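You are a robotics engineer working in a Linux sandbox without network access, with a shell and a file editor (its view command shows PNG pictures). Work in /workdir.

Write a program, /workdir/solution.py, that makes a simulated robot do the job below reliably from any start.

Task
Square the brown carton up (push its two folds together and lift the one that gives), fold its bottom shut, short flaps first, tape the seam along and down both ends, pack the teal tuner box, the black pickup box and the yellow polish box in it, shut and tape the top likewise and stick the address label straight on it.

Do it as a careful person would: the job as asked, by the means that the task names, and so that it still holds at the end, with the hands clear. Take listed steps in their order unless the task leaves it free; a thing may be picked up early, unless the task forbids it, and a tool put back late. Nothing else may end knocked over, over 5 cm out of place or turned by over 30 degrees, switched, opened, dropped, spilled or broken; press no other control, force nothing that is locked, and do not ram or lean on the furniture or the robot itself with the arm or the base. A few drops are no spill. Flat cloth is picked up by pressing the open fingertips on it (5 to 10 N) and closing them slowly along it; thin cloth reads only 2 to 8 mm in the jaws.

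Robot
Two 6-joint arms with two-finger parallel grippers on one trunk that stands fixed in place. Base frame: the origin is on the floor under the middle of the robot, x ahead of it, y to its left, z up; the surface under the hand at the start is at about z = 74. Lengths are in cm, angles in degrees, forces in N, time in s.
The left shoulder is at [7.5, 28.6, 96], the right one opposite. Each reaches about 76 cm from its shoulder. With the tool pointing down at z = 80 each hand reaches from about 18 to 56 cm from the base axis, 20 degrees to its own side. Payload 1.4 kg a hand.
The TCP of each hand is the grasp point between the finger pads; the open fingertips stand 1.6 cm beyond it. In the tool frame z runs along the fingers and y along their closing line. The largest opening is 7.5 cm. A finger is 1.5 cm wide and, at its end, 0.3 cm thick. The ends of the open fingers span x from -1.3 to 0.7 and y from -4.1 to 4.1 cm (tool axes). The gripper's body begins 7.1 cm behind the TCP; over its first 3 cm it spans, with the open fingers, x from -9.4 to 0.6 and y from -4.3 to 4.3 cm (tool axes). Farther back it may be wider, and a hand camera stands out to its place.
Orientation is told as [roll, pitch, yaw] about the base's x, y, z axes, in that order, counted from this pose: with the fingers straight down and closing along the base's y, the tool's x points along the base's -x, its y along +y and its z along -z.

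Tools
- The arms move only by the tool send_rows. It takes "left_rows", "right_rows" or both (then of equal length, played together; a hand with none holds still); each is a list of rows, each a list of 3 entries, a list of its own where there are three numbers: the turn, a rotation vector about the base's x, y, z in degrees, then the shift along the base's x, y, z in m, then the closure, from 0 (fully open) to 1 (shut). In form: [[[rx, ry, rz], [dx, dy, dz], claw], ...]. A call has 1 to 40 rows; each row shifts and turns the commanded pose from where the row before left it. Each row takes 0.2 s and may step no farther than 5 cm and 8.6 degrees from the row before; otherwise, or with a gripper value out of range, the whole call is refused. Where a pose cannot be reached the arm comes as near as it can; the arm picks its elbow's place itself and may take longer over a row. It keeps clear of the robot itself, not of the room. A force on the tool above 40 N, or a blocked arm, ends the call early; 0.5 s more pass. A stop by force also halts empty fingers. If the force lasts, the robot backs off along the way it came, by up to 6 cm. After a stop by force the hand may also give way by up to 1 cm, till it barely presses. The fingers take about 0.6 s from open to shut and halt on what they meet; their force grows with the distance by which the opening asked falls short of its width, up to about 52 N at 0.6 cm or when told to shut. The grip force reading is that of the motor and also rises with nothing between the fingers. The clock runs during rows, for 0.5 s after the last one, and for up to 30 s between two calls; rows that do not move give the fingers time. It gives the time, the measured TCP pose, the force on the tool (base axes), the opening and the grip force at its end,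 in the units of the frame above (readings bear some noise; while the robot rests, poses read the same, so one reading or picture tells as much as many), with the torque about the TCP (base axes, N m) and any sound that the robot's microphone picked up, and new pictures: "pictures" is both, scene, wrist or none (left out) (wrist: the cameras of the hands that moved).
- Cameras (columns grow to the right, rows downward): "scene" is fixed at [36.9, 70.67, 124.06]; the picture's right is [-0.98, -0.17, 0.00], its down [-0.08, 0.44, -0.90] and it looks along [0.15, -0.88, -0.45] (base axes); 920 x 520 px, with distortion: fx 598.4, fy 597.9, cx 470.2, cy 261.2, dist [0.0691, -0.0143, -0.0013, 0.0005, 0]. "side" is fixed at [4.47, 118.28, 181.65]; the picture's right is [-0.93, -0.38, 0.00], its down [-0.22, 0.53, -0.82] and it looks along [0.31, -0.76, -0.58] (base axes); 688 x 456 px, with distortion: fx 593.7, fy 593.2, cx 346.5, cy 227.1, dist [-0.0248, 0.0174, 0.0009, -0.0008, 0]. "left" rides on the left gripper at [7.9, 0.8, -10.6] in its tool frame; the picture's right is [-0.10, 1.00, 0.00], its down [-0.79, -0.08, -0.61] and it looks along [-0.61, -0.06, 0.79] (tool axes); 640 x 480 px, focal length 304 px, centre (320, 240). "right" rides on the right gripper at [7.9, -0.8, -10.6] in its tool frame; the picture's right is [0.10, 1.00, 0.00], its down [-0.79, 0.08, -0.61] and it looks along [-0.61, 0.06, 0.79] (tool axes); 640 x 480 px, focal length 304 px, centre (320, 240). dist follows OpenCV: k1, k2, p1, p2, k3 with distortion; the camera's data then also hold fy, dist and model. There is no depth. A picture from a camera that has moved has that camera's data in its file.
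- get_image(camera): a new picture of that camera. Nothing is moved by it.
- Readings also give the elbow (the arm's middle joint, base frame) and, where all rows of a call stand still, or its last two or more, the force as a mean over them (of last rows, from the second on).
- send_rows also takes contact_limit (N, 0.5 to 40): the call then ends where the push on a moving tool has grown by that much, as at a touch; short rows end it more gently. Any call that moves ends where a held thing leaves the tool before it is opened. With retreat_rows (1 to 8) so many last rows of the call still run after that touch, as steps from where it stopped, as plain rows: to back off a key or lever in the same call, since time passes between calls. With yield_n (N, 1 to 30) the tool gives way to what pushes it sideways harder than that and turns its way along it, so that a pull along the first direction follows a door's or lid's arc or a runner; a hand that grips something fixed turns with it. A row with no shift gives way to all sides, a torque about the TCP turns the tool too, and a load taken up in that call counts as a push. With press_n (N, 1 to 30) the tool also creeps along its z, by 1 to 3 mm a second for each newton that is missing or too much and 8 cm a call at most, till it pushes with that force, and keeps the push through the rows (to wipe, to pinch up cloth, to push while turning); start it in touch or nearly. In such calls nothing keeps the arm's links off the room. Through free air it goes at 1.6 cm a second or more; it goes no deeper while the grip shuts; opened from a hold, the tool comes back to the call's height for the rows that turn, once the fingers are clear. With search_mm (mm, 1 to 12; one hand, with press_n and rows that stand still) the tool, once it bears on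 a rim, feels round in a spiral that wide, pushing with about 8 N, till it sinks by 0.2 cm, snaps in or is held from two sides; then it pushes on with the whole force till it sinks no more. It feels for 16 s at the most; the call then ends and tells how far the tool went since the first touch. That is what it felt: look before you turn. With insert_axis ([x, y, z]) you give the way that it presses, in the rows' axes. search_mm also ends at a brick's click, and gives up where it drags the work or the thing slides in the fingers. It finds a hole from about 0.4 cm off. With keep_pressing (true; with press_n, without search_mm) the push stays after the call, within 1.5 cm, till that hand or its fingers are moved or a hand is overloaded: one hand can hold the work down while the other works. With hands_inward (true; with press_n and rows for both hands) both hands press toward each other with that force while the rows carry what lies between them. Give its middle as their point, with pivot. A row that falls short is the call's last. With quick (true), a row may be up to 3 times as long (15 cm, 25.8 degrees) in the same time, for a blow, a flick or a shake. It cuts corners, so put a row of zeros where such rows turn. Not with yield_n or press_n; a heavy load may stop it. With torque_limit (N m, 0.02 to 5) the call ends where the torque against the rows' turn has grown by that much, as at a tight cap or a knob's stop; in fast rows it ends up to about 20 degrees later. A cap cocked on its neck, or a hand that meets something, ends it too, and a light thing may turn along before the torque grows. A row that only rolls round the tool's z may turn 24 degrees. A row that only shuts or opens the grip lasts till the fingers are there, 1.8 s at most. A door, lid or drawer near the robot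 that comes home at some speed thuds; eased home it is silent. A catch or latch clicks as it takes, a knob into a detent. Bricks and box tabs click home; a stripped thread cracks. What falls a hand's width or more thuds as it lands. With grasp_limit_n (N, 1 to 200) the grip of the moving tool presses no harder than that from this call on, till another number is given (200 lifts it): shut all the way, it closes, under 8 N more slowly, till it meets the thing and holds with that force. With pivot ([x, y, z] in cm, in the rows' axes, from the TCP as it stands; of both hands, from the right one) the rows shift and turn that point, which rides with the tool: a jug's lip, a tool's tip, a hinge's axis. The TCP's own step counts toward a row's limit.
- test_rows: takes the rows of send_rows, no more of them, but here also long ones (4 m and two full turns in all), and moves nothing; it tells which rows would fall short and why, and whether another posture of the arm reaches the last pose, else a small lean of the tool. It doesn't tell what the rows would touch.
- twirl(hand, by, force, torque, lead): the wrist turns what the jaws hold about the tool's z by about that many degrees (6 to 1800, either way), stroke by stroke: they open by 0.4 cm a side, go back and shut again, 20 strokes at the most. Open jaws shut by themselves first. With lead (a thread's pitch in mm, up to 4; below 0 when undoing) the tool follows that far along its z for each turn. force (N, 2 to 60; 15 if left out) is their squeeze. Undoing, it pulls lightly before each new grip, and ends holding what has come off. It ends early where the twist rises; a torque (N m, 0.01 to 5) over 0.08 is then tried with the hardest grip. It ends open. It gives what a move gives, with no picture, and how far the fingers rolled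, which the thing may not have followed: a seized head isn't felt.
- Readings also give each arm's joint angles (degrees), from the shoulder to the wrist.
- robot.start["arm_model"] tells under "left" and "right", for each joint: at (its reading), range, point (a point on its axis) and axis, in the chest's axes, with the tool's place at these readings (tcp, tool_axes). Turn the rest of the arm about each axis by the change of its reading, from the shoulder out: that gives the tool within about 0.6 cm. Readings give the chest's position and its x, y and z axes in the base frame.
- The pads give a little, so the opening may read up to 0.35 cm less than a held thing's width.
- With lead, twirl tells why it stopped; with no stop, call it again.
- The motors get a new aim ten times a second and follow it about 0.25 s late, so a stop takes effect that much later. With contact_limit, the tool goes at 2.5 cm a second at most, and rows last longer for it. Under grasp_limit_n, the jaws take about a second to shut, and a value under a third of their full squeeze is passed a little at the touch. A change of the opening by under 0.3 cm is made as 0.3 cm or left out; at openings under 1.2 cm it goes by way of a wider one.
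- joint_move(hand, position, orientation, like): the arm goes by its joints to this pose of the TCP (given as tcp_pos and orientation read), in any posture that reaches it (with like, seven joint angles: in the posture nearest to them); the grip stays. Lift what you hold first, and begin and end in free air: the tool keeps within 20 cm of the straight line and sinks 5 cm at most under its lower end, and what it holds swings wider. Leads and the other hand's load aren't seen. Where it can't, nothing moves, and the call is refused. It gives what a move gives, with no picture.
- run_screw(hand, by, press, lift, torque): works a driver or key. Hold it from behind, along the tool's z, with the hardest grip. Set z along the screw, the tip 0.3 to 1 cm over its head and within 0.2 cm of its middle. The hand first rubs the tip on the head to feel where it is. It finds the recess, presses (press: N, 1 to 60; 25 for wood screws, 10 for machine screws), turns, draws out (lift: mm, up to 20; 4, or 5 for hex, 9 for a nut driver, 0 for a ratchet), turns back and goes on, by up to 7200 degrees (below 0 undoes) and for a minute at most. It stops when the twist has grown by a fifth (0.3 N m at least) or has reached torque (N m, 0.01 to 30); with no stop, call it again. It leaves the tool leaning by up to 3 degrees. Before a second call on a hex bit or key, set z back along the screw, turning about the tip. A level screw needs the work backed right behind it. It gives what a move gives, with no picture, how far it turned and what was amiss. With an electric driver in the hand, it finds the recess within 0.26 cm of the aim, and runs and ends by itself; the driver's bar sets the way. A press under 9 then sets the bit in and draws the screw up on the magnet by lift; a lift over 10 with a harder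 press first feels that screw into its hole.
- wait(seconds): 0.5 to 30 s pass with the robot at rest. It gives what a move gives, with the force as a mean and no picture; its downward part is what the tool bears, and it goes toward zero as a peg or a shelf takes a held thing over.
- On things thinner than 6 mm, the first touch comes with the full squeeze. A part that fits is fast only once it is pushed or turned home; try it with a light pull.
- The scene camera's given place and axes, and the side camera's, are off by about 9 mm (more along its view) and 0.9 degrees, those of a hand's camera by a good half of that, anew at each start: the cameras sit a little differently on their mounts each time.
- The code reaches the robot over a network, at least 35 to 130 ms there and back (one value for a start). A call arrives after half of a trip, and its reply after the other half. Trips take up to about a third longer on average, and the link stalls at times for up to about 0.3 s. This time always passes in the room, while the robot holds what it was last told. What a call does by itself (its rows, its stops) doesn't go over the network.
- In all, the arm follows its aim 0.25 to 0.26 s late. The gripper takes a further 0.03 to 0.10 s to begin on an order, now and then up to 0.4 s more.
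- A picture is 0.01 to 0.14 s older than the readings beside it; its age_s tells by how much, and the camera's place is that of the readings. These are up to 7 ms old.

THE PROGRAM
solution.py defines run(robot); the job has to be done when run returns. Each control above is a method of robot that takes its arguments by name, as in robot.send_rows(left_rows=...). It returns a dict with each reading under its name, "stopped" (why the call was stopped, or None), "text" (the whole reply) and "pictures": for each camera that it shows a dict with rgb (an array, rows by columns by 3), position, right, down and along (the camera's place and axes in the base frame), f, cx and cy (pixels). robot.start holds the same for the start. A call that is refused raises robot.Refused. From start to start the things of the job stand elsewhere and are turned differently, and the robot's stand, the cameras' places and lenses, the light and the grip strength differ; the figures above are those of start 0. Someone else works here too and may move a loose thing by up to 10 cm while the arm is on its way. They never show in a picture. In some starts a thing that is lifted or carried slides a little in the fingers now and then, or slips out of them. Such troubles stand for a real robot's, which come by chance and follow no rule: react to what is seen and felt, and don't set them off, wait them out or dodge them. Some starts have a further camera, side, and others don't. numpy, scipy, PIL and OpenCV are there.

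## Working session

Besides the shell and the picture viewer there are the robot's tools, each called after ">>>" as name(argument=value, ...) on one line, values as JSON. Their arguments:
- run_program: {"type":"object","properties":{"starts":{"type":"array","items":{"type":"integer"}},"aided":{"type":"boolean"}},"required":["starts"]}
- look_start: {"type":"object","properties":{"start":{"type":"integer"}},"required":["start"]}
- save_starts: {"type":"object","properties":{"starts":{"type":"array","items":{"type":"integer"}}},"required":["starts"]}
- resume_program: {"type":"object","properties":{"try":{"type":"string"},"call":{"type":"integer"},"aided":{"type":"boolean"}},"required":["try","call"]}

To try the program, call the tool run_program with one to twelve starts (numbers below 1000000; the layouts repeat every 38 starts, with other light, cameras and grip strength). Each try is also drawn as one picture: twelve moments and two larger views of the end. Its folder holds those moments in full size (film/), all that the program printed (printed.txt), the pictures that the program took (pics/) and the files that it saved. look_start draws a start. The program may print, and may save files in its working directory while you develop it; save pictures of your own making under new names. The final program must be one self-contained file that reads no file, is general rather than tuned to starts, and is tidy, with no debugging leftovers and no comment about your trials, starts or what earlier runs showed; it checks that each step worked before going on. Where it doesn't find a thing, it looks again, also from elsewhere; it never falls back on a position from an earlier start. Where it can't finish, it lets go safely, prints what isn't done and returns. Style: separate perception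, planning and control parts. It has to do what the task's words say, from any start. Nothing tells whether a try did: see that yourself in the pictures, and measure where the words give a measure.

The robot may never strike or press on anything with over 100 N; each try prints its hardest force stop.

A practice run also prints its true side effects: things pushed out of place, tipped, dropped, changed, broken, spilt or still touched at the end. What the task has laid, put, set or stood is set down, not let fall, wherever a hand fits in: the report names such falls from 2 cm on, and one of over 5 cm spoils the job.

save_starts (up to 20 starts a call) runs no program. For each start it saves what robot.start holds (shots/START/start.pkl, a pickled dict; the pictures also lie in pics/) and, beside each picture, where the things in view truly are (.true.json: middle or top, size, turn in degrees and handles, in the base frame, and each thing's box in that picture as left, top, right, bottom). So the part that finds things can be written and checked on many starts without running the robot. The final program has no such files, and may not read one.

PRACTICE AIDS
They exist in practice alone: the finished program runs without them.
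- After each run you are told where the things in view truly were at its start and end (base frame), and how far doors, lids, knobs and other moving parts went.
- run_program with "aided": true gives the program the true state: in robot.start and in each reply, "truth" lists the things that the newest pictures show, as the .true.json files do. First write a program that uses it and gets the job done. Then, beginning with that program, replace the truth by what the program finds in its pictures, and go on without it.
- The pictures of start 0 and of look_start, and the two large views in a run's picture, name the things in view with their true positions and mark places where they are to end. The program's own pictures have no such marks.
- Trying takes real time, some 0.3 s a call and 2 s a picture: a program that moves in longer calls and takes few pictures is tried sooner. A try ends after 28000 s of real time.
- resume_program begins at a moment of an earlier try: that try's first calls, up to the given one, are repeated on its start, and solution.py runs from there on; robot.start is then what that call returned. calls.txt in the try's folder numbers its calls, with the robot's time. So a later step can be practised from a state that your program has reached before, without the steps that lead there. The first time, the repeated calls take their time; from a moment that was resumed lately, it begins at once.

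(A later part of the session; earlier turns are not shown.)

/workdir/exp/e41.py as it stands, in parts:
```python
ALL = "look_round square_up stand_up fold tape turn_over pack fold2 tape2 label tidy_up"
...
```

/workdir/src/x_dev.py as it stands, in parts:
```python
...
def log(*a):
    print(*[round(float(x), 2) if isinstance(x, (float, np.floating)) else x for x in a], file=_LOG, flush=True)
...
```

>>> run_program(starts=[34,21,14,8,29,37,0,9], aided=true)

```text
start 34: the program ran to its end; ended at 631 s after 348 calls; force stops 0; side effects: none; picture: runs/089_start34/film.png
truly, at the start (base frame, cm): brown carton middle [26.9, 7.9, 74.2], turned -87.0 degrees; teal tuner box middle [42.7, -26.6, 76.0], turned 110.0 degrees; brown carton inside top [22.5, 7.7, 82.3], turned -87.0 degrees; black pickup box middle [25.4, -27.1, 75.7], turned -125.0 degrees; yellow polish box middle [40.9, -37.7, 75.7], turned -159.0 degrees; address label middle [53.8, -33.0, 81.5], turned -87.0 degrees; brown carton back wall middle [27.7, -8.0, 75.1], turned to 178.0 degrees (shut 90.0, open 0.0); brown carton left wall middle [26.8, 10.9, 74.8], turned to 2.0 degrees (shut 90.0, open 0.0); brown carton back bottom flap middle [18.6, -8.5, 75.1], turned to 0.0 degrees (shut 90.0, open 0.0); brown carton back top flap middle [36.8, -7.6, 75.1], turned to 0.0 degrees (shut 90.0, open 0.0); brown carton right wall middle [27.9, -11.1, 74.5], turned to 2.0 degrees (shut 90.0, open 0.0); brown carton front bottom flap middle [17.8, 7.5, 74.2], turned to 0.0 degrees (shut 90.0, open 0.0); brown carton front top flap middle [36.1, 8.4, 74.2], turned to 0.0 degrees (shut 90.0, open 0.0); brown carton left bottom flap middle [18.1, 10.5, 74.8], turned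 to 0.0 degrees (shut 90.0, open 0.0); brown carton left top flap middle [35.5, 11.4, 74.8], turned to 0.0 degrees (shut 90.0, open 0.0); brown carton right bottom flap middle [19.1, -11.5, 74.5], turned to -0.0 degrees (shut 90.0, open 0.0)
truly, at the end (base frame, cm): brown carton middle [45.6, -7.6, 79.2], turned -142.0 degrees; teal tuner box middle [40.9, 2.9, 76.7], turned 38.0 degrees; black pickup box middle [25.4, -27.1, 75.7], turned -126.0 degrees; yellow polish box middle [40.9, -37.7, 75.7], turned -159.0 degrees; address label middle [53.8, -33.0, 81.5], turned -87.0 degrees; red tape gun middle [34.2, 24.8, 76.9], turned 45.0 degrees; brown carton right top flap middle [31.8, -7.9, 88.0], turned to -0.9 degrees (shut 90.0, open 0.0); brown carton back top flap middle [35.8, 5.5, 88.4], turned to -0.6 degrees (shut 90.0, open 0.0); brown carton front top flap middle [45.6, -7.6, 88.4], turned to 1.2 degrees (shut 90.0, open 0.0); grey bar magnet middle [27.5, 48.5, 74.4], turned -90.0 degrees; grey bar magnet middle [32.5, 48.5, 74.4], turned -90.0 degrees; wound coil middle [39.0, 48.0, 74.7], turned -90.0 degrees; brown carton right wall middle [31.9, -7.9, 79.2], turned to 90.8 degrees (shut 90.0, open 0.0); wound coil middle [45.0, 48.0, 74.7], turned -90.0 degrees; brown carton left top flap middle [49.5, 5.7, 88.0], turned to 1.0 degrees (shut 90.0, open 0.0); brown carton back wall middle [35.8, 5.5, 79.2], turned to 89.2 degrees (shut 90.0, open 0.0)
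truly, parts that move: brown carton back wall turns from 90 (shut) to 0 (open) degrees: 178 at the start, 45 to 178 on the way, 89.2 at the end; brown carton left wall turns from 90 (shut) to 0 (open) degrees: 2 at the start, 2 to 135.1 on the way, 90.8 at the end; brown carton back bottom flap turns from 90 (shut) to 0 (open) degrees: 0 at the start, -1.7 to 90.3 on the way, 90.1 at the end; brown carton back top flap turns from 90 (shut) to 0 (open) degrees: 0 at the start, -2.5 to 1.4 on the way, -0.6 at the end; brown carton right wall turns from 90 (shut) to 0 (open) degrees: 2 at the start, 2 to 135.1 on the way, 90.8 at the end; brown carton front bottom flap turns from 90 (shut) to 0 (open) degrees: 0 at the start, -2.6 to 90.3 on the way, 90.1 at the end; brown carton front top flap turns from 90 (shut) to 0 (open) degrees: 0 at the start, 0 to 4.5 on the way, 1.2 at the end; brown carton left bottom flap turns from 90 (shut) to 0 (open) degrees: 0 at the start, 0 to 93.8 on the way, 89.8 at the end
trouble in pack the hand has no room to take the black pickup box

start 21: the program ran to its end; ended at 258 s after 151 calls; force stops 0; side effects: none; picture: runs/089_start21/film.png
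truly, at the start (base frame, cm): brown carton middle [28.2, 2.7, 74.2], turned -83.0 degrees; teal tuner box middle [36.8, -33.7, 76.0], turned 84.0 degrees; brown carton inside top [23.8, 2.2, 82.3], turned -83.0 degrees; black pickup box middle [22.4, -34.4, 75.7], turned -83.0 degrees; yellow polish box middle [44.6, -28.1, 75.7], turned -83.0 degrees; address label middle [56.3, -40.8, 81.5], turned -64.0 degrees; brown carton left wall middle [27.8, 5.7, 74.8], turned to 2.0 degrees (shut 90.0, open 0.0); brown carton left bottom flap middle [19.2, 4.6, 74.8], turned to 0.0 degrees (shut 90.0, open 0.0); brown carton front bottom flap middle [19.2, 1.6, 74.2], turned to 0.0 degrees (shut 90.0, open 0.0); brown carton left top flap middle [36.5, 6.8, 74.8], turned to 0.0 degrees (shut 90.0, open 0.0); brown carton front top flap middle [37.3, 3.9, 74.2], turned to 0.0 degrees (shut 90.0, open 0.0); brown carton back wall middle [30.3, -13.1, 75.1], turned to 178.0 degrees (shut 90.0, open 0.0); brown carton back bottom flap middle [21.2, -14.3, 75.1], turned to 0.0 degrees (shut 90.0, open 0.0); brown carton back top flap middle [39.3, -12.0, 75.1], turned to 0.0 degrees (shut 90.0, open 0.0); brown carton right wall middle [30.7, -16.1, 74.5], turned to 2.0 degrees (shut 90.0, open 0.0); brown carton right bottom flap middle [22.0, -17.2, 74.5], turned to -0.0 degrees (shut 90.0, open 0.0)
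truly, at the end (base frame, cm): brown carton middle [35.6, 9.1, 87.1], turned -140.0 degrees; teal tuner box middle [36.8, -33.7, 76.0], turned 84.0 degrees; brown carton inside top [40.9, 2.8, 91.6], turned -140.0 degrees; black pickup box middle [22.4, -34.4, 75.7], turned -83.0 degrees; yellow polish box middle [44.6, -28.1, 75.7], turned -83.0 degrees; address label middle [56.3, -40.8, 81.5], turned -64.0 degrees; brown carton front bottom flap middle [35.6, 9.0, 96.3], turned to 0.1 degrees (shut 90.0, open 0.0); brown carton right bottom flap middle [31.1, -5.2, 95.9], turned to -0.0 degrees (shut 90.0, open 0.0); red tape gun middle [35.6, 24.2, 76.9], turned 0.0 degrees; grey bar magnet middle [32.5, 38.5, 74.4], turned -90.0 degrees; grey bar magnet middle [27.5, 38.5, 74.4], turned -90.0 degrees; brown carton left bottom flap middle [48.3, 9.1, 95.9], turned to 0.0 degrees (shut 90.0, open 0.0); brown carton back bottom flap middle [43.8, -5.1, 96.3], turned to 0.4 degrees (shut 90.0, open 0.0); wound coil middle [39.0, 38.0, 74.7], turned -90.0 degrees; brown carton right wall middle [31.1, -5.2, 87.1], turned to 79.8 degrees (shut 90.0, open 0.0); wound coil middle [45.0, 38.0, 74.7], turned -90.0 degrees
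truly, parts that move: brown carton left wall turns from 90 (shut) to 0 (open) degrees: 2 at the start, 2 to 135.1 on the way, 79.8 at the end; brown carton left bottom flap turns from 90 (shut) to 0 (open) degrees: 0 at the start, 0 to 0 on the way, 0 at the end; brown carton front bottom flap turns from 90 (shut) to 0 (open) degrees: 0 at the start, -2.6 to 1.6 on the way, 0.1 at the end; brown carton left top flap turns from 90 (shut) to 0 (open) degrees: 0 at the start, 0 to 1.6 on the way, 1.2 at the end; brown carton front top flap turns from 90 (shut) to 0 (open) degrees: 0 at the start, 0 to 1.3 on the way, 1.1 at the end; brown carton back wall turns from 90 (shut) to 0 (open) degrees: 178 at the start, 45 to 178 on the way, 100.2 at the end; brown carton back bottom flap turns from 90 (shut) to 0 (open) degrees: 0 at the start, -2.1 to 0.5 on the way, 0.4 at the end; brown carton back top flap turns from 90 (shut) to 0 (open) degrees: 0 at the start, 0 to 1 on the way, 1 at the end
trouble in stand_up the hands have no room to move the carton

start 14: the program ran to its end; ended at 1093 s after 529 calls; force stops 0; side effects: none; picture: runs/089_start14/film.png
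truly, at the start (base frame, cm): brown carton middle [47.8, 10.9, 74.2], turned -115.0 degrees; teal tuner box middle [43.5, -26.5, 76.0], turned -91.0 degrees; brown carton inside top [43.8, 12.8, 82.3], turned -115.0 degrees; black pickup box middle [33.6, -26.1, 75.7], turned -97.0 degrees; yellow polish box middle [52.6, -26.4, 75.7], turned 72.0 degrees; address label middle [63.3, -31.3, 81.5], turned -107.0 degrees; brown carton right wall middle [39.7, -6.3, 74.5], turned to 2.0 degrees (shut 90.0, open 0.0); brown carton back bottom flap middle [32.7, 0.3, 75.1], turned to 0.0 degrees (shut 90.0, open 0.0); brown carton front bottom flap middle [39.5, 14.8, 74.2], turned to 0.0 degrees (shut 90.0, open 0.0); brown carton left bottom flap middle [41.2, 17.3, 74.8], turned to 0.0 degrees (shut 90.0, open 0.0); brown carton right top flap middle [47.6, -10.1, 74.5], turned to -0.0 degrees (shut 90.0, open 0.0); brown carton back wall middle [41.0, -3.6, 75.1], turned to 178.0 degrees (shut 90.0, open 0.0); brown carton right bottom flap middle [31.8, -2.6, 74.5], turned to -0.0 degrees (shut 90.0, open 0.0); brown carton back top flap middle [49.2, -7.5, 75.1], turned to 0.0 degrees (shut 90.0, open 0.0); brown carton left wall middle [49.1, 13.6, 74.8], turned to 2.0 degrees (shut 90.0, open 0.0); brown carton front top flap middle [56.1, 7.0, 74.2], turned to 0.0 degrees (shut 90.0, open 0.0)
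truly, at the end (base frame, cm): brown carton middle [47.7, -6.1, 79.2], turned -141.0 degrees; teal tuner box middle [41.5, 5.8, 76.7], turned -142.0 degrees; brown carton inside top [42.6, 0.3, 74.8], turned -141.0 degrees; black pickup box middle [46.9, -1.0, 76.4], turned -142.0 degrees; yellow polish box middle [46.1, -2.6, 79.8], turned 38.0 degrees; address label middle [40.6, 3.2, 84.5], turned -51.0 degrees; red tape gun middle [47.7, 32.9, 76.9], turned -1.0 degrees; grey bar magnet middle [37.5, 48.5, 74.4], turned -90.0 degrees; brown carton right top flap middle [37.1, -4.1, 83.9], turned to 89.9 degrees (shut 90.0, open 0.0); brown carton back top flap middle [40.1, 3.6, 84.3], turned to 90.1 degrees (shut 90.0, open 0.0); grey bar magnet middle [42.5, 48.5, 74.4], turned -90.0 degrees; brown carton right wall middle [33.9, -6.6, 79.2], turned to 90.4 degrees (shut 90.0, open 0.0); brown carton back wall middle [37.6, 6.8, 79.2], turned to 89.6 degrees (shut 90.0, open 0.0); wound coil middle [49.0, 48.0, 74.7], turned -90.0 degrees; brown carton left top flap middle [48.2, 4.8, 83.9], turned to 89.9 degrees (shut 90.0, open 0.0); brown carton front top flap middle [45.1, -2.9, 84.3], turned to 90.2 degrees (shut 90.0, open 0.0)
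truly, parts that move: brown carton right wall turns from 90 (shut) to 0 (open) degrees: 2 at the start, 2 to 135.1 on the way, 90.4 at the end; brown carton back bottom flap turns from 90 (shut) to 0 (open) degrees: 0 at the start, -2.1 to 90.3 on the way, 90 at the end; brown carton front bottom flap turns from 90 (shut) to 0 (open) degrees: 0 at the start, -1.5 to 90.3 on the way, 90 at the end; brown carton left bottom flap turns from 90 (shut) to 0 (open) degrees: 0 at the start, 0 to 98.7 on the way, 89.7 at the end; brown carton right top flap turns from 90 (shut) to 0 (open) degrees: -0 at the start, -1.1 to 100.3 on the way, 89.9 at the end; brown carton back wall turns from 90 (shut) to 0 (open) degrees: 178 at the start, 45 to 178 on the way, 89.6 at the end; brown carton right bottom flap turns from 90 (shut) to 0 (open) degrees: -0 at the start, -0 to 102.4 on the way, 89.7 at the end; brown carton back top flap turns from 90 (shut) to 0 (open) degrees: 0 at the start, -3.1 to 90.3 on the way, 90.1 at the end
all done

start 8: the program ran to its end; ended at 804 s after 396 calls; force stops 0; side effects: none; picture: runs/089_start8/film.png
truly, at the start (base frame, cm): brown carton middle [49.7, -3.9, 74.2], turned -108.0 degrees; teal tuner box middle [37.9, -33.4, 76.0], turned -3.0 degrees; brown carton inside top [45.5, -2.6, 82.3], turned -108.0 degrees; black pickup box middle [27.1, -44.4, 75.7], turned 103.0 degrees; yellow polish box middle [38.7, -45.1, 75.7], turned 85.0 degrees; address label middle [58.9, -41.1, 81.5], turned -77.0 degrees; brown carton front bottom flap middle [41.1, -1.1, 74.2], turned to 0.0 degrees (shut 90.0, open 0.0); brown carton left bottom flap middle [42.4, 1.6, 74.8], turned to 0.0 degrees (shut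 90.0, open 0.0); brown carton back bottom flap middle [36.1, -16.3, 75.1], turned to 0.0 degrees (shut 90.0, open 0.0); brown carton right bottom flap middle [35.5, -19.3, 74.5], turned to -0.0 degrees (shut 90.0, open 0.0); brown carton left wall middle [50.7, -1.1, 74.8], turned to 2.0 degrees (shut 90.0, open 0.0); brown carton right wall middle [43.8, -22.0, 74.5], turned to 2.0 degrees (shut 90.0, open 0.0); brown carton back wall middle [44.8, -19.1, 75.1], turned to 178.0 degrees (shut 90.0, open 0.0); red tape gun middle [44.4, 21.1, 76.9], turned 3.0 degrees; brown carton right top flap middle [52.2, -24.7, 74.5], turned to -0.0 degrees (shut 90.0, open 0.0); brown carton back top flap middle [53.5, -22.0, 75.1], turned to 0.0 degrees (shut 90.0, open 0.0)
truly, at the end (base frame, cm): brown carton middle [47.8, -9.4, 79.2], turned -146.0 degrees; teal tuner box middle [42.2, 3.0, 76.7], turned 35.0 degrees; brown carton inside top [43.2, -2.7, 74.8], turned -146.0 degrees; black pickup box middle [47.6, -4.7, 76.4], turned -145.0 degrees; yellow polish box middle [47.4, -4.5, 79.9], turned -146.0 degrees; address label middle [40.7, -0.2, 84.5], turned -56.0 degrees; grey bar magnet middle [32.5, 38.5, 74.4], turned -90.0 degrees; grey bar magnet middle [37.5, 38.5, 74.4], turned -90.0 degrees; brown carton right top flap middle [37.2, -6.7, 83.9], turned to 89.9 degrees (shut 90.0, open 0.0); wound coil middle [44.0, 38.0, 74.7], turned -90.0 degrees; brown carton right wall middle [33.8, -9.0, 79.2], turned to 89.0 degrees (shut 90.0, open 0.0); red tape gun middle [44.4, 21.2, 76.9], turned 3.0 degrees; brown carton front top flap middle [45.5, -6.1, 84.3], turned to 90.2 degrees (shut 90.0, open 0.0); wound coil middle [50.0, 38.0, 74.7], turned -90.0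 degrees; brown carton back wall middle [38.4, 4.0, 79.2], turned to 91.0 degrees (shut 90.0, open 0.0); brown carton back top flap middle [40.7, 0.6, 84.3], turned to 90.1 degrees (shut 90.0, open 0.0)
truly, parts that move: brown carton front bottom flap turns from 90 (shut) to 0 (open) degrees: 0 at the start, -1.4 to 90.3 on the way, 90 at the end; brown carton left bottom flap turns from 90 (shut) to 0 (open) degrees: 0 at the start, 0 to 94.4 on the way, 89.7 at the end; brown carton back bottom flap turns from 90 (shut) to 0 (open) degrees: 0 at the start, -2.1 to 90.3 on the way, 90 at the end; brown carton right bottom flap turns from 90 (shut) to 0 (open) degrees: -0 at the start, -0 to 99.3 on the way, 89.7 at the end; brown carton left wall turns from 90 (shut) to 0 (open) degrees: 2 at the start, 2 to 135.1 on the way, 89 at the end; brown carton right wall turns from 90 (shut) to 0 (open) degrees: 2 at the start, 2 to 135.1 on the way, 89 at the end; brown carton back wall turns from 90 (shut) to 0 (open) degrees: 178 at the start, 45 to 178 on the way, 91 at the end; brown carton right top flap turns from 90 (shut) to 0 (open) degrees: -0 at the start, -2.9 to 98.9 on the way, 89.9 at the end
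all done

start 29: the program ran to its end; ended at 480 s after 242 calls; force stops 0; side effects: none; picture: runs/089_start29/film.png
truly, at the start (base frame, cm): brown carton middle [46.2, 4.1, 74.2], turned -54.0 degrees; teal tuner box middle [53.9, -42.8, 76.0], turned -165.0 degrees; brown carton inside top [42.6, 1.5, 82.3], turned -54.0 degrees; black pickup box middle [39.1, -38.6, 75.7], turned 120.0 degrees; yellow polish box middle [54.2, -32.0, 75.7], turned -4.0 degrees; address label middle [67.8, -37.8, 81.5], turned -109.0 degrees; brown carton left bottom flap middle [37.3, 1.5, 74.8], turned to 0.0 degrees (shut 90.0, open 0.0); brown carton front bottom flap middle [38.8, -1.2, 74.2], turned to 0.0 degrees (shut 90.0, open 0.0); brown carton left wall middle [44.5, 6.6, 74.8], turned to 2.0 degrees (shut 90.0, open 0.0); brown carton back bottom flap middle [48.1, -14.2, 75.1], turned to 0.0 degrees (shut 90.0, open 0.0); brown carton right bottom flap middle [50.1, -16.4, 74.5], turned to -0.0 degrees (shut 90.0, open 0.0); brown carton left top flap middle [51.6, 11.7, 74.8], turned to 0.0 degrees (shut 90.0, open 0.0); brown carton back wall middle [55.5, -8.9, 75.1], turned to 178.0 degrees (shut 90.0, open 0.0); brown carton front top flap middle [53.6, 9.4, 74.2], turned to 0.0 degrees (shut 90.0, open 0.0); label feeder middle [70.2, -38.7, 77.7], turned -109.0 degrees; brown carton back top flap middle [62.9, -3.6, 75.1], turned to 0.0 degrees (shut 90.0, open 0.0)
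truly, at the end (base frame, cm): brown carton middle [39.0, 5.5, 87.1], turned -142.0 degrees; teal tuner box middle [53.9, -42.8, 76.0], turned -165.0 degrees; brown carton inside top [44.0, -1.0, 91.6], turned -142.0 degrees; black pickup box middle [39.1, -38.6, 75.7], turned 120.0 degrees; yellow polish box middle [54.2, -32.0, 75.7], turned -4.0 degrees; address label middle [67.8, -37.8, 81.5], turned -109.0 degrees; brown carton right wall middle [35.1, -7.9, 87.1], turned to 89.8 degrees (shut 90.0, open 0.0); red tape gun middle [34.2, 25.3, 76.9], turned 49.0 degrees; brown carton right bottom flap middle [38.3, -5.4, 91.8], turned to 90.0 degrees (shut 90.0, open 0.0); brown carton front bottom flap middle [41.5, 2.3, 92.2], turned to 90.3 degrees (shut 90.0, open 0.0); brown carton back bottom flap middle [46.5, -4.3, 92.2], turned to 90.2 degrees (shut 90.0, open 0.0); brown carton right top flap middle [35.1, -7.8, 78.4], turned to 0.0 degrees (shut 90.0, open 0.0); brown carton back wall middle [49.0, -7.5, 87.1], turned to 90.2 degrees (shut 90.0, open 0.0); grey bar magnet middle [42.5, 43.5, 74.4], turned -90.0 degrees; brown carton left bottom flap middle [49.6, 3.3, 91.8], turned to 90.0 degrees (shut 90.0, open 0.0); grey bar magnet middle [47.5, 43.5, 74.4], turned -90.0 degrees
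truly, parts that move: brown carton left bottom flap turns from 90 (shut) to 0 (open) degrees: 0 at the start, 0 to 94.1 on the way, 90 at the end; brown carton front bottom flap turns from 90 (shut) to 0 (open) degrees: 0 at the start, -1.5 to 90.3 on the way, 90.3 at the end; brown carton left wall turns from 90 (shut) to 0 (open) degrees: 2 at the start, 2 to 135.1 on the way, 89.8 at the end; brown carton back bottom flap turns from 90 (shut) to 0 (open) degrees: 0 at the start, -2.1 to 90.3 on the way, 90.2 at the end; brown carton right bottom flap turns from 90 (shut) to 0 (open) degrees: -0 at the start, -1.3 to 103.4 on the way, 90 at the end; brown carton left top flap turns from 90 (shut) to 0 (open) degrees: 0 at the start, 0 to 3.6 on the way, 0.9 at the end; brown carton back wall turns from 90 (shut) to 0 (open) degrees: 178 at the start, 45 to 178 on the way, 90.2 at the end; brown carton front top flap turns from 90 (shut) to 0 (open) degrees: 0 at the start, 0 to 6 on the way, 1.6 at the end
trouble in tape the flaps do not go down

start 37: the program ran to its end; ended at 976 s after 497 calls; force stops 0; side effects: post carton right is still touched; post carton back is still touched; picture: runs/089_start37/film.png
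truly, at the start (base frame, cm): brown carton middle [54.2, 9.7, 74.2], turned -106.0 degrees; teal tuner box middle [55.5, -23.2, 76.0], turned -33.0 degrees; brown carton inside top [50.0, 10.9, 82.3], turned -106.0 degrees; black pickup box middle [39.7, -23.9, 75.7], turned -97.0 degrees; yellow polish box middle [50.5, -35.3, 75.7], turned 58.0 degrees; address label middle [69.8, -29.6, 81.5], turned -82.0 degrees; brown carton back bottom flap middle [41.2, -3.2, 75.1], turned to 0.0 degrees (shut 90.0, open 0.0); brown carton front bottom flap middle [45.5, 12.2, 74.2], turned to 0.0 degrees (shut 90.0, open 0.0); brown carton left bottom flap middle [46.6, 15.0, 74.8], turned to 0.0 degrees (shut 90.0, open 0.0); brown carton right bottom flap middle [40.7, -6.2, 74.5], turned to -0.0 degrees (shut 90.0, open 0.0); brown carton back wall middle [50.0, -5.7, 75.1], turned to 178.0 degrees (shut 90.0, open 0.0); brown carton left wall middle [55.1, 12.6, 74.8], turned to 2.0 degrees (shut 90.0, open 0.0); brown carton right wall middle [49.1, -8.6, 74.5], turned to 2.0 degrees (shut 90.0, open 0.0); red tape gun middle [51.1, 32.0, 76.9], turned -2.0 degrees; brown carton left top flap middle [63.5, 10.3, 74.8], turned to 0.0 degrees (shut 90.0, open 0.0); brown carton back top flap middle [58.8, -8.1, 75.1], turned to 0.0 degrees (shut 90.0, open 0.0)
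truly, at the end (base frame, cm): brown carton middle [35.1, 4.9, 79.8], turned -144.0 degrees; teal tuner box middle [29.9, 16.8, 76.3], turned 37.0 degrees; brown carton inside top [31.1, 11.5, 74.6], turned -144.0 degrees; black pickup box middle [35.1, 9.9, 76.9], turned -143.0 degrees; yellow polish box middle [32.8, 8.2, 79.9], turned 36.0 degrees; address label middle [38.5, -0.9, 82.0], turned -105.0 degrees; brown carton left top flap middle [35.3, 15.8, 84.5], turned to 89.7 degrees (shut 90.0, open 0.0); brown carton back top flap middle [27.2, 14.9, 83.6], turned to 89.5 degrees (shut 90.0, open 0.0); red tape gun middle [34.6, 28.5, 76.9], turned 32.0 degrees; brown carton left wall middle [39.3, 18.1, 80.5], turned to 90.2 degrees (shut 90.0, open 0.0); brown carton back wall middle [25.7, 18.2, 78.2], turned to 89.8 degrees (shut 90.0, open 0.0); brown carton front top flap middle [31.9, 8.2, 84.4], turned to 89.8 degrees (shut 90.0, open 0.0); brown carton left bottom flap middle [36.9, 15.8, 75.3], turned to 89.7 degrees (shut 90.0, open 0.0); brown carton back bottom flap middle [28.9, 14.9, 73.6], turned to 90.0 degrees (shut 90.0, open 0.0); grey bar magnet middle [42.5, 48.5, 74.4], turned -90.0 degrees; brown carton front bottom flap middle [33.6, 8.2, 74.4], turned to 90.0 degrees (shut 90.0, open 0.0)
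truly, parts that move: brown carton back bottom flap turns from 90 (shut) to 0 (open) degrees: 0 at the start, -2.5 to 90.3 on the way, 90 at the end; brown carton front bottom flap turns from 90 (shut) to 0 (open) degrees: 0 at the start, -1.5 to 90.3 on the way, 90 at the end; brown carton left bottom flap turns from 90 (shut) to 0 (open) degrees: 0 at the start, 0 to 94.8 on the way, 89.7 at the end; brown carton right bottom flap turns from 90 (shut) to 0 (open) degrees: -0 at the start, -0 to 103.5 on the way, 89.7 at the end; brown carton back wall turns from 90 (shut) to 0 (open) degrees: 178 at the start, 45 to 178 on the way, 89.8 at the end; brown carton left wall turns from 90 (shut) to 0 (open) degrees: 2 at the start, 2 to 135.1 on the way, 90.2 at the end; brown carton right wall turns from 90 (shut) to 0 (open) degrees: 2 at the start, 2 to 135.1 on the way, 90.2 at the end; brown carton left top flap turns from 90 (shut) to 0 (open) degrees: 0 at the start, 0 to 93.2 on the way, 89.7 at the end
trouble in label the carton is not as it should be

start 0: the program ran to its end; ended at 376 s after 194 calls; force stops 0; side effects: none; picture: runs/089_start0/film.png
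truly, at the start (base frame, cm): brown carton middle [43.0, 9.0, 74.2], turned -83.0 degrees; teal tuner box middle [52.1, -35.2, 76.0], turned -167.0 degrees; brown carton inside top [38.6, 8.5, 82.3], turned -83.0 degrees; black pickup box middle [39.8, -26.8, 75.7], turned 102.0 degrees; yellow polish box middle [53.7, -25.2, 75.7], turned -172.0 degrees; address label middle [72.7, -29.9, 81.5], turned -108.0 degrees; brown carton left bottom flap middle [33.9, 10.9, 74.8], turned to 0.0 degrees (shut 90.0, open 0.0); brown carton front bottom flap middle [33.9, 7.9, 74.2], turned to 0.0 degrees (shut 90.0, open 0.0); brown carton left wall middle [42.6, 12.0, 74.8], turned to 2.0 degrees (shut 90.0, open 0.0); brown carton right bottom flap middle [36.7, -10.9, 74.5], turned to -0.0 degrees (shut 90.0, open 0.0); brown carton back bottom flap middle [36.0, -8.0, 75.1], turned to 0.0 degrees (shut 90.0, open 0.0); brown carton back wall middle [45.0, -6.8, 75.1], turned to 178.0 degrees (shut 90.0, open 0.0); brown carton left top flap middle [51.3, 13.1, 74.8], turned to 0.0 degrees (shut 90.0, open 0.0); brown carton front top flap middle [52.0, 10.2, 74.2], turned to 0.0 degrees (shut 90.0, open 0.0); brown carton back top flap middle [54.1, -5.7, 75.1], turned to 0.0 degrees (shut 90.0, open 0.0)
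truly, at the end (base frame, cm): brown carton middle [39.4, 8.4, 87.0], turned -159.0 degrees; teal tuner box middle [52.1, -35.2, 76.0], turned -167.0 degrees; brown carton inside top [42.2, 0.8, 91.6], turned -159.0 degrees; black pickup box middle [39.8, -26.8, 75.7], turned 102.0 degrees; yellow polish box middle [53.7, -25.2, 75.7], turned -172.0 degrees; address label middle [72.7, -29.9, 81.5], turned -108.0 degrees; brown carton front bottom flap middle [40.5, 5.4, 94.6], turned to 52.3 degrees (shut 90.0, open 0.0); brown carton back bottom flap middle [43.9, -4.5, 95.3], turned to 40.8 degrees (shut 90.0, open 0.0); brown carton right bottom flap middle [35.4, -1.9, 91.9], turned to 87.6 degrees (shut 90.0, open 0.0); brown carton right wall middle [31.6, -3.3, 87.1], turned to 88.7 degrees (shut 90.0, open 0.0); brown carton back wall middle [44.8, -7.0, 87.1], turned to 91.3 degrees (shut 90.0, open 0.0); brown carton left bottom flap middle [48.7, 3.3, 91.9], turned to 88.2 degrees (shut 90.0, open 0.0); grey bar magnet middle [42.5, 48.5, 74.4], turned -90.0 degrees; brown carton front top flap middle [39.6, 7.7, 78.0], turned to 10.1 degrees (shut 90.0, open 0.0); red tape gun middle [54.4, 32.4, 76.9], turned -2.0 degrees; grey bar magnet middle [47.5, 48.5, 74.4], turned -90.0 degrees
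truly, parts that move: brown carton left bottom flap turns from 90 (shut) to 0 (open) degrees: 0 at the start, 0 to 103 on the way, 88.2 at the end; brown carton front bottom flap turns from 90 (shut) to 0 (open) degrees: 0 at the start, -1.5 to 90.3 on the way, 52.3 at the end; brown carton left wall turns from 90 (shut) to 0 (open) degrees: 2 at the start, 2 to 135.1 on the way, 88.7 at the end; brown carton right bottom flap turns from 90 (shut) to 0 (open) degrees: -0 at the start, -0 to 102.8 on the way, 87.6 at the end; brown carton back bottom flap turns from 90 (shut) to 0 (open) degrees: 0 at the start, -2.2 to 78.1 on the way, 40.8 at the end; brown carton back wall turns from 90 (shut) to 0 (open) degrees: 178 at the start, 45 to 178 on the way, 91.3 at the end; brown carton left top flap turns from 90 (shut) to 0 (open) degrees: 0 at the start, 0 to 4.4 on the way, 1.2 at the end; brown carton front top flap turns from 90 (shut) to 0 (open) degrees: 0 at the start, 0 to 22.3 on the way, 10.1 at the end
trouble in tape the hands have no room to take the carton

start 9: the program ran to its end; ended at 840 s after 486 calls; force stops 4, the hardest at 45 N; side effects: none; picture: runs/089_start9/film.png
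truly, at the start (base frame, cm): teal tuner box middle [37.2, -44.7, 76.0], turned -98.0 degrees; brown carton inside top [35.9, -0.7, 82.3], turned -98.0 degrees; black pickup box middle [27.2, -35.0, 75.7], turned -87.0 degrees; yellow polish box middle [52.9, -37.2, 75.7], turned -84.0 degrees; address label middle [60.6, -37.1, 81.5], turned -86.0 degrees; brown carton left bottom flap middle [32.0, 2.8, 74.8], turned to 0.0 degrees (shut 90.0, open 0.0); brown carton front bottom flap middle [31.2, -0.1, 74.2], turned to 0.0 degrees (shut 90.0, open 0.0); brown carton left wall middle [40.7, 1.7, 74.8], turned to 2.0 degrees (shut 90.0, open 0.0); brown carton right bottom flap middle [29.1, -19.0, 74.5], turned to -0.0 degrees (shut 90.0, open 0.0); brown carton back bottom flap middle [29.1, -16.0, 75.1], turned to 0.0 degrees (shut 90.0, open 0.0); brown carton right wall middle [37.8, -20.2, 74.5], turned to 2.0 degrees (shut 90.0, open 0.0); brown carton back wall middle [38.2, -17.2, 75.1], turned to 178.0 degrees (shut 90.0, open 0.0); brown carton left top flap middle [49.4, 0.5, 74.8], turned to 0.0 degrees (shut 90.0, open 0.0); brown carton front top flap middle [49.3, -2.5, 74.2], turned to 0.0 degrees (shut 90.0, open 0.0); brown carton right top flap middle [46.4, -21.3, 74.5], turned to -0.0 degrees (shut 90.0, open 0.0); red tape gun middle [43.9, 22.6, 76.9], turned 7.0 degrees
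truly, at the end (base frame, cm): brown carton middle [48.1, -6.0, 79.2], turned -142.0 degrees; teal tuner box middle [42.4, 6.1, 76.7], turned 36.0 degrees; brown carton inside top [43.0, 0.4, 74.8], turned -142.0 degrees; black pickup box middle [47.5, -0.9, 76.4], turned -141.0 degrees; yellow polish box middle [52.3, -37.6, 75.7], turned -85.0 degrees; address label middle [61.4, -36.9, 81.5], turned -88.0 degrees; red tape gun middle [34.1, 21.0, 76.9], turned 42.0 degrees; brown carton right top flap middle [34.2, -6.4, 88.0], turned to -0.7 degrees (shut 90.0, open 0.0); grey bar magnet middle [32.5, 38.5, 74.4], turned -90.0 degrees; brown carton back top flap middle [38.1, 7.0, 88.4], turned to -0.6 degrees (shut 90.0, open 0.0); grey bar magnet middle [37.5, 38.5, 74.4], turned -90.0 degrees; wound coil middle [44.0, 38.0, 74.7], turned -90.0 degrees; brown carton front top flap middle [48.0, -5.9, 88.4], turned to 1.3 degrees (shut 90.0, open 0.0); brown carton right wall middle [34.3, -6.4, 79.2], turned to 90.5 degrees (shut 90.0, open 0.0); wound coil middle [50.0, 38.0, 74.7], turned -90.0 degrees; brown carton back wall middle [38.1, 7.0, 79.2], turned to 89.5 degrees (shut 90.0, open 0.0)
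truly, parts that move: brown carton left bottom flap turns from 90 (shut) to 0 (open) degrees: 0 at the start, 0 to 94.7 on the way, 89.7 at the end; brown carton front bottom flap turns from 90 (shut) to 0 (open) degrees: 0 at the start, -2.6 to 90.3 on the way, 90 at the end; brown carton left wall turns from 90 (shut) to 0 (open) degrees: 2 at the start, 2 to 135.1 on the way, 90.5 at the end; brown carton right bottom flap turns from 90 (shut) to 0 (open) degrees: -0 at the start, -0 to 102.8 on the way, 89.7 at the end; brown carton back bottom flap turns from 90 (shut) to 0 (open) degrees: 0 at the start, -2.1 to 90.3 on the way, 90 at the end; brown carton right wall turns from 90 (shut) to 0 (open) degrees: 2 at the start, 2 to 135.1 on the way, 90.5 at the end; brown carton back wall turns from 90 (shut) to 0 (open) degrees: 178 at the start, 45 to 178 on the way, 89.5 at the end; brown carton left top flap turns from 90 (shut) to 0 (open) degrees: 0 at the start, 0 to 4.4 on the way, 1 at the end
trouble in pack the hand does not get the yellow polish box into the carton
```

```bash
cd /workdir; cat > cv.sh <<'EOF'
#!/bin/bash
# cv.sh RUN START FROMSTEP [TOSTEP]: compact log
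f=/workdir/runs/$1_start$2/log.txt
awk -v a="== $3 " -v b="== $4 " 'index($0,a)==1{p=1} index($0,b)==1&&b!="==  "{if(p)exit} p' $f | grep -v "agree \[" | { if [ -z "$ALL" ]; then grep -v "^#"; else cat; fi; } | cut -c1-${W:-170}
EOF
chmod +x cv.sh; ./cv.sh 089 14 square_up
```

```text
== square_up from call 52 cpu 15
   note brown carton [47.8 10.9] -115 err [ 0.1 -0.1] -0.5
   note brown carton [47.7 10.9] -115 err [ 0.1 -0.1] -0.1
   note brown carton [45.4  8. ] -100 err [ 0.9 -1.1] -1.0
   note brown carton [44.6  8.9] -99 err [ 0.1 -0.2] -0.1
   note brown carton [44.8  8.8] -99 err [ 0.3 -0.3] -0.5
   note brown carton [44.6  8.9] -99 err [ 0.1 -0.2] -0.1
   spread 36.37
   TRUE [43.3  4.2 78.7] 79.0 up 90 wall 32.9 B [0, 0, 0, 0] T [0, 0, 0, 0]
   SEEN [42.7  0.9 82.3] 74.9 shear 6 [ 0  0 -3 45] agree 0.19 views 2 cpu 0.86
   TRUE [42.6  1.  82.3] 74.3 up 90 wall 83.9 B [0, 0, 1, 0] T [1, 0, 1, -1]
== stand_up from call 78 cpu 19
   rear right [42.7  0.9] 75 -> [43.5 -1. ] 38 tool z [ 0.9  0.3 -0.4] cpu 0.72
   SEEN [44.  -1.3 87.2] 38.4 shear 8 [0 0 0 0] agree 0.2 views 2 cpu 1.12
   TRUE [43.8 -1.1 87.1] 38.0 up 180 wall 82.2 B [0, 0, 1, -1] T [1, 0, 1, -1]
== fold from call 96 cpu 22
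   SEEN [43.4 -1.6 87.2] 37.0 shear 3 [33 48 -3  0] agree 0.21 views 2 cpu 0.78
   TRUE [43.2 -1.5 87.1] 37.0 up 180 wall 87.2 B [35, 49, -2, -2] T [1, 0, 1, 0]
   after span [-0.1 -0.2 -0.1] [-0.2  0.1 -0. ]
   TRUE [42.1 -2.3 87.1] 38.0 up 180 wall 88.0 B [93, 59, -1, -2] T [1, 0, 0, 1]
   SEEN [42.  -2.  87.2] 38.3 shear 2 [93 60  0 -3] agree 0.26 views 1 cpu 0.52
   TRUE [42.1 -2.2 87.1] 38.0 up 180 wall 88.0 B [93, 59, -1, -2] T [1, 0, 0, 1]
!  MISHAP the far flap is caught ['fold:2694', 'fold:2325', 'g:2818', 'far_flap:2370']
   TRUE [40.9 -0.1 87.5] 36.0 up 176 wall 92.4 B [99, 60, -1, 9] T [1, 0, 11, 0]
   SEEN [42.3  3.7 87.2] 38.8 shear 3 [60 54  0  0] agree 0.18 views 2 cpu 2.46
   TRUE [42.4  3.7 87.1] 38.0 up 180 wall 87.6 B [58, 59, -2, 1] T [1, 0, 1, 0]
   after span [-0.3  0.3 -0.4] [-0.1 -0.   0.2]
   TRUE [42.3  3.6 87.1] 38.0 up 180 wall 87.6 B [94, 94, -2, 0] T [1, 0, 1, 1]
   SEEN [42.2  3.8 87.2] 38.0 shear 3 [93 90  0  0] agree 0.25 views 1 cpu 0.61
   TRUE [42.3  3.6 87.1] 38.0 up 180 wall 87.6 B [95, 95, -2, 0] T [1, 0, 1, 1]
   after far_flap [-0.2  0.2 -0. ] [0.1 0.2 0.2]
   TRUE [42.   3.7 87.1] 37.0 up 180 wall 88.2 B [85, 88, -1, 44] T [1, 0, 2, 1]
   SEEN [42.2  3.4 87.2] 37.7 shear 2 [84 87  0 42] agree 0.23 views 1 cpu 0.41
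   TRUE [42.   3.7 87.1] 37.0 up 180 wall 88.2 B [85, 88, -1, 44] T [1, 0, 2, 1]
   after near_flap [-0.  -0.1 -0.3] [-0.1  0.   0.1]
   TRUE [42.   3.5 87.1] 37.0 up 180 wall 89.2 B [88, 87, 52, 42] T [1, 0, 1, 0]
   SEEN [42.1  3.5 87.2] 36.4 shear 0 [90 87 51 42] agree 0.2 views 2 cpu 1.38
   TRUE [42.   3.5 87.1] 37.0 up 180 wall 89.2 B [88, 87, 52, 42] T [1, 0, 1, 0]
== tape from call 173 cpu 50
   SEEN [41.8  3.6 87.2] 36.4 shear 0 [90 90 90 90] agree 0.23 views 1 cpu 0.42
   TRUE [41.8  3.9 87.1] 37.0 up 180 wall 90.2 B [90, 90, 89, 90] T [1, 0, 2, 0]
   after hold_down [-0.1 -0.   0. ] [-0.5 -0.7 -0. ]
   TRUE [41.8  3.9 87.1] 37.0 up 180 wall 90.2 B [90, 90, 89, 90] T [1, 0, 2, 0]
   swing [34. 32.] 53 cpu 0.08
   note tape gun [47.3 33.4] -2 err [ 0.1 -0. ] -0.5
   note tape gun [47.2 33.3] -1 err [-0.1 -0.1] 0.1
   note tape gun [32.5 28.5] 53 err [-0.5 -0.1] 1.0
   note tape gun [32.9 28.4] 52 err [-0.1 -0.2] 0.1
   note tape gun [32.9 28.4] 53 err [-0.1 -0.2] 0.8
   note tape gun [32.9 28.4] 52 err [-0.1 -0.2] 0.1
   in hand: roller off [ 0.7 -0.5 -0. ] turn -1.46
   stroke miss [1.6 0.3 0. ] R [-0.7 -0.1 -0. ] felt [6.1 0.6 0.5]
   stroke miss [ 1.6 -0.1 -0.2] R [-0.6 -0.1 -0. ] felt [ 3.7 14.8 10.3]
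   stroke miss [ 0.1 -0.1 -0.1] R [-0.7 -0.2 -0. ] felt [-0.7  5.2  3.5]
   stroke miss [-0.2 -0.8  0.4] R [-0.7 -0.2 -0. ] felt [-1.  11.7 -1.2]
   stroke miss [-0.7 -0.7  0.4] R [-0.6 -0.2 -0. ] felt [ 0.3 10.7 -2.5]
   stroke miss [ 0.3 -0.4 -0.2] R [-0.  -0.4 -0.2] felt [ 1.1  1.8 -6.5]
   stroke miss [ 0.8 -0.6 -0.2] R [-0.1 -0.4 -0.1] felt [0.  1.6 1. ]
   stroke miss [ 0.3 -0.3 -0.2] R [-0.1 -0.3 -0.2] felt [-7.9  0.6 -0.1]
   stroke miss [ 0.2 -0.2  0. ] R [-0.1 -0.3 -0.2] felt [-8.6 -0.5 -1. ]
   stroke miss [-0.2  0.2 -0.2] R [-0.1 -0.3 -0.2] felt [0.2 0.1 0.3]
   note tape gun [32.5 28.5] 53 err [-0.5 -0.7] -1.0
   note tape gun [32.7 28.8] 54 err [-0.3 -0.4] -0.0
   SEEN [41.8  4.1 87.2] 36.7 shear 0 [90 90 90 90] agree 0.26 views 2 cpu 0.75
   TRUE [41.9  4.1 87.1] 37.0 up 180 wall 90.5 B [90, 90, 90, 90] T [1, 0, 2, -1]
   TAPE [0.8, 0.88, 1.03, 0.97, 0.01, 0.01, 1.0, 0.0, 0.02, 0.02, 0.02, 0.02, 0.25, 0.24, 0.27] views 6
!  MISHAP the tape does not lie along the whole seam and down both ends ['tape:2707']
   TRUE [41.9  4.1 87.1] 37.0 up 180 wall 90.5 B [90, 90, 90, 90] T [1, 0, 2, -1]
   SEEN [41.8  4.1 87.2] 36.6 shear 0 [90 90 90 87] agree 0.22 views 2 cpu 0.98
   TRUE [41.9  4.1 87.1] 37.0 up 180 wall 90.5 B [90, 90, 90, 90] T [1, 0, 2, -1]
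   clamp [3. 8. 6.] [ 3. -8.  6.] -> [43.5 -1. ] 38 cpu 0.26
   SEEN [43.6 -0.9 87.2] 37.8 shear 0 [90 90 90 87] agree 0.22 views 2 cpu 0.64
   TRUE [43.7 -0.9 87.1] 38.0 up 180 wall 90.5 B [90, 90, 90, 90] T [1, 0, 1, 0]
   SEEN [44.2 -1.3 87.2] 39.8 shear 0 [90 90 90 90] agree 0.23 views 1 cpu 0.28
   TRUE [44.2 -0.8 87.1] 40.0 up 180 wall 90.6 B [90, 90, 90, 90] T [1, 0, 2, 0]
   after hold_down [ 0.  -0.2  0. ] [ 0.5  0.1 -0.1]
   TRUE [44.2 -0.8 87.1] 40.0 up 180 wall 90.6 B [90, 90, 90, 90] T [1, 0, 2, 0]
   note tape gun [32.9 28.9] 55 err [-0.1 -0.3] 0.8
   note tape gun [32.7 28.8] 54 err [-0.3 -0.4] -0.0
   in hand: roller off [ 0.3  0.2 -0. ] turn 0.95
   stroke miss [ 1.1 -0.  -0.1] R [-0.1 -0.1 -0. ] felt [5.5 8.5 5.5]
   stroke miss [ 1.1  0.1 -0.2] R [-0.1 -0.1 -0.1] felt [6.  4.9 3.3]
   stroke miss [-0.2 -0.4  0. ] R [ 0.3 -0.3 -0.1] felt [-0.7  8.3  4.8]
   stroke miss [-0.2 -0.4  0.2] R [ 0.3 -0.3 -0.1] felt [-0.7  9.  -2.6]
   stroke miss [-0.8 -0.3  0.2] R [ 0.3 -0.3 -0.1] felt [ 0.6  3.  -7.5]
   stroke miss [ 0.3  0.  -0. ] R [-0.2 -0.6 -0.2] felt [-0.6 -1.  -8.4]
   stroke miss [ 0.8 -0.2 -0.2] R [-0.2 -0.6 -0.2] felt [-1.4 -0.8 -0. ]
   stroke miss [-0.4  0.   0.2] R [-0.3 -0.3 -0.2] felt [-7.2  0.5 -0.3]
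   stroke miss [-0.4 -0.1  0.4] R [-0.3 -0.3 -0.2] felt [-7.   0.8 -0.3]
   stroke miss [-0.2 -0.1 -0. ] R [-0.2 -0.4 -0.3] felt [ 0.5  1.1 -0. ]
   note tape gun [34.5 24.5] 53 err [-0.3  0. ] 0.0
   note tape gun [34.7 24.5] 54 err [-0.1 -0. ] 1.0
   SEEN [44.2 -0.6 87.2] 39.8 shear 0 [90 90 60 87] agree 0.19 views 2 cpu 0.9
   TRUE [44.1 -0.7 87.1] 40.0 up 180 wall 90.6 B [90, 90, 90, 90] T [1, 0, 2, -1]
   TAPE [0.58, 0.71, 0.89, 0.98, 0.97, 1.0, 0.99, 1.02, 1.0, 1.04, 1.04, 1.07, 0.18, 0.21, 0.27] views 4
== turn_over from call 317 cpu 65
   clamp [3. 8. 6.] [ 3. -8.  6.] -> [43.5 -1. ] 38 cpu 0.56
   SEEN [44.6 -1.4 79.3] 36.5 shear 0 [ 3 -3  0  3] agree 0.21 views 2 cpu 0.87
   TRUE [44.4 -1.2 79.2] 37.0 up 0 wall 90.6 B [90, 90, 90, 90] T [1, 0, 1, 0]
   shift left [44.6 -1.4] 36 -> [43.5 -1. ] 38 tool z [ 0.  0. -1.] cpu 0.14
   SEEN [43.5 -1.  79.3] 38.4 shear 0 [3 0 0 3] agree 0.19 views 2 cpu 0.7
   TRUE [43.6 -0.9 79.2] 38.0 up 0 wall 90.6 B [90, 90, 90, 90] T [1, 0, 1, 0]
== pack from call 348 cpu 69
   note teal tuner box [ 43.5 -26.4] 90 err [0.1 0. ] 0.5
   note teal tuner box [ 43.4 -26.5] 89 err [ 0.  -0.1] 0.3
   in carton teal tuner box [ 2.6  3.1 -2.6] 3
   note black pickup box [ 33.5 -25.8] 83 err [-0.   0.2] 0.1
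   note black pickup box [ 33.5 -25.9] 83 err [0.  0.1] -0.2
   in carton black pickup box [ 2.8 -2.  -2.9] 3
   note yellow polish box [ 52.5 -26.3] 73 err [0.  0.1] 1.2
   note yellow polish box [ 52.5 -26.2] 72 err [-0.   0.1] 0.0
   in carton yellow polish box [ 1.1 -2.9  0.5] 3
   SEEN [42.8  0.3 79.3] 39.2 shear 0 [ 3 -3  0  0] agree 0.21 views 2 cpu 0.72
   TRUE [42.7  0.3 79.2] 39.0 up 0 wall 90.6 B [90, 90, 90, 90] T [1, -1, -1, 0]
== fold2 from call 394 cpu 73
   after span [ 0.2  0.  -0.2] [ 0.  -0.1  0. ]
   TRUE [42.7  0.3 79.2] 39.0 up 0 wall 90.6 B [90, 90, 90, 90] T [94, 94, -1, 0]
   SEEN [42.8  0.4 79.3] 39.3 shear 0 [93 93  0  0] agree 0.22 views 1 cpu 0.39
   TRUE [42.7  0.3 79.2] 39.0 up 0 wall 90.6 B [90, 90, 90, 90] T [94, 94, -1, 0]
   after far_flap [-0.   0.1 -0. ] [-0.   0.2  0.1]
   TRUE [42.6  0.3 79.2] 39.0 up 0 wall 90.6 B [90, 90, 90, 90] T [86, 87, 44, 0]
   SEEN [42.5  0.1 79.3] 39.5 shear 0 [84 93  0 54] agree 0.3 views 1 cpu 0.26
   TRUE [42.6  0.3 79.2] 39.0 up 0 wall 90.6 B [90, 90, 90, 90] T [86, 87, 44, 0]
   after near_flap [-0.1  0.2 -0.1] [ 0.1 -0.  -0.1]
   TRUE [42.4  0.4 79.2] 39.0 up 0 wall 90.6 B [90, 90, 90, 90] T [88, 87, 42, 52]
   SEEN [42.6  0.3 79.3] 38.3 shear 0 [90 87 51 48] agree 0.24 views 2 cpu 0.99
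   TRUE [42.4  0.4 79.2] 39.0 up 0 wall 90.6 B [90, 90, 90, 90] T [88, 87, 42, 52]
== tape2 from call 436 cpu 85
   SEEN [42.6  0.3 79.3] 38.5 shear 0 [90 90 90 90] agree 0.28 views 1 cpu 0.4
   TRUE [42.5  0.4 79.2] 39.0 up 0 wall 90.5 B [90, 90, 90, 90] T [90, 90, 90, 89]
   after hold_down [-0.  -0.3 -0.2] [-0.7 -0.8  0. ]
   TRUE [42.5  0.4 79.2] 39.0 up 0 wall 90.5 B [90, 90, 90, 90] T [90, 90, 90, 89]
   note tape gun [34.7 24.2] 53 err [-0.1 -0.3] 0.4
   note tape gun [34.7 24.5] 54 err [-0.1 -0. ] 1.0
   in hand: roller off [0.1 0.2 0. ] turn 0.87
   stroke miss [0.7 0.1 0.1] R [-1.2 -0.2 -0.2] felt [  8.8 -12.6  -9.8]
   stroke miss [ 0.7  0.2 -0.3] R [-1.2 -0.2 -0.2] felt [6.7 3.  2.4]
   stroke miss [-0.2 -0.  -0. ] R [-1.  -0.2 -0.1] felt [ 0.4 -2.7 -2.1]
   stroke miss [-0.2 -0.4  0.1] R [-1.  -0.2 -0. ] felt [-1.1 10.7 -1.2]
   stroke miss [-0.7 -0.4  0. ] R [-1.  -0.2 -0. ] felt [-0.3 13.8  0.9]
   stroke miss [ 0.  -0.3 -0.1] R [-0.4 -0.6 -0.3] felt [ 1.   1.8 -7.4]
   stroke miss [ 0.7 -0.5 -0.5] R [-0.4 -0.6 -0.3] felt [-0.3  1.   0.7]
   stroke miss [-0.7 -0.   0.4] R [-0.2 -0.7 -0.1] felt [-5.9  1.9  0.8]
   stroke miss [-0.7  0.2  0.7] R [-0.2 -0.7 -0.1] felt [-7.3  0.  -0.7]
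   stroke miss [ 0.1 -0.1  0.3] R [-0.3 -0.6 -0.3] felt [-0.1  0.3 -0.4]
   note tape gun [34.5 24.5] 53 err [-0.1 -0.3] 1.0
   note tape gun [34.4 24.5] 52 err [-0.2 -0.3] -0.1
   SEEN [42.6  0.7 79.3] 38.9 shear 0 [84 90 60 90] agree 0.17 views 2 cpu 0.87
   TRUE [42.5  0.4 79.2] 39.0 up 0 wall 90.4 B [90, 90, 90, 90] T [90, 90, 90, 90]
   TAPE [0.18, 0.27, 0.53, 0.98, 0.97, 1.0, 1.01, 1.0, 1.01, 1.02, 1.03, 1.02, 0.4, 0.37, 0.37] views 4
== label from call 485 cpu 90
   note address label [ 63.1 -31.2] -16 err [-0.1  0. ] 0.9
   note address label [ 63.2 -31.1] -17 err [-0.   0.1] 0.4
   label [ -7.9 -32.2   7.5] -55.93 34
   label [0.  3.4 5.2] 0.07 0
   label [0.  3.4 5.2] 0.07 0
   label seen (array([-0.1,  3.4,  5.3]), 0.2)
== tidy_up from call 518 cpu 93
   swing [50.9 34.1] -1 cpu 0.04
   note tape gun [34.7 24.8] 52 err [ 0.1 -0. ] -0.5
   note tape gun [34.4 24.5] 52 err [-0.2 -0.3] -0.1
   note tape gun [47.2 33.3] -1 err [-0.4  0.3] 0.1
   note tape gun [47.8 32.9] -1 err [ 0.2 -0.1] 0.1
== end from call 529 cpu 93
```

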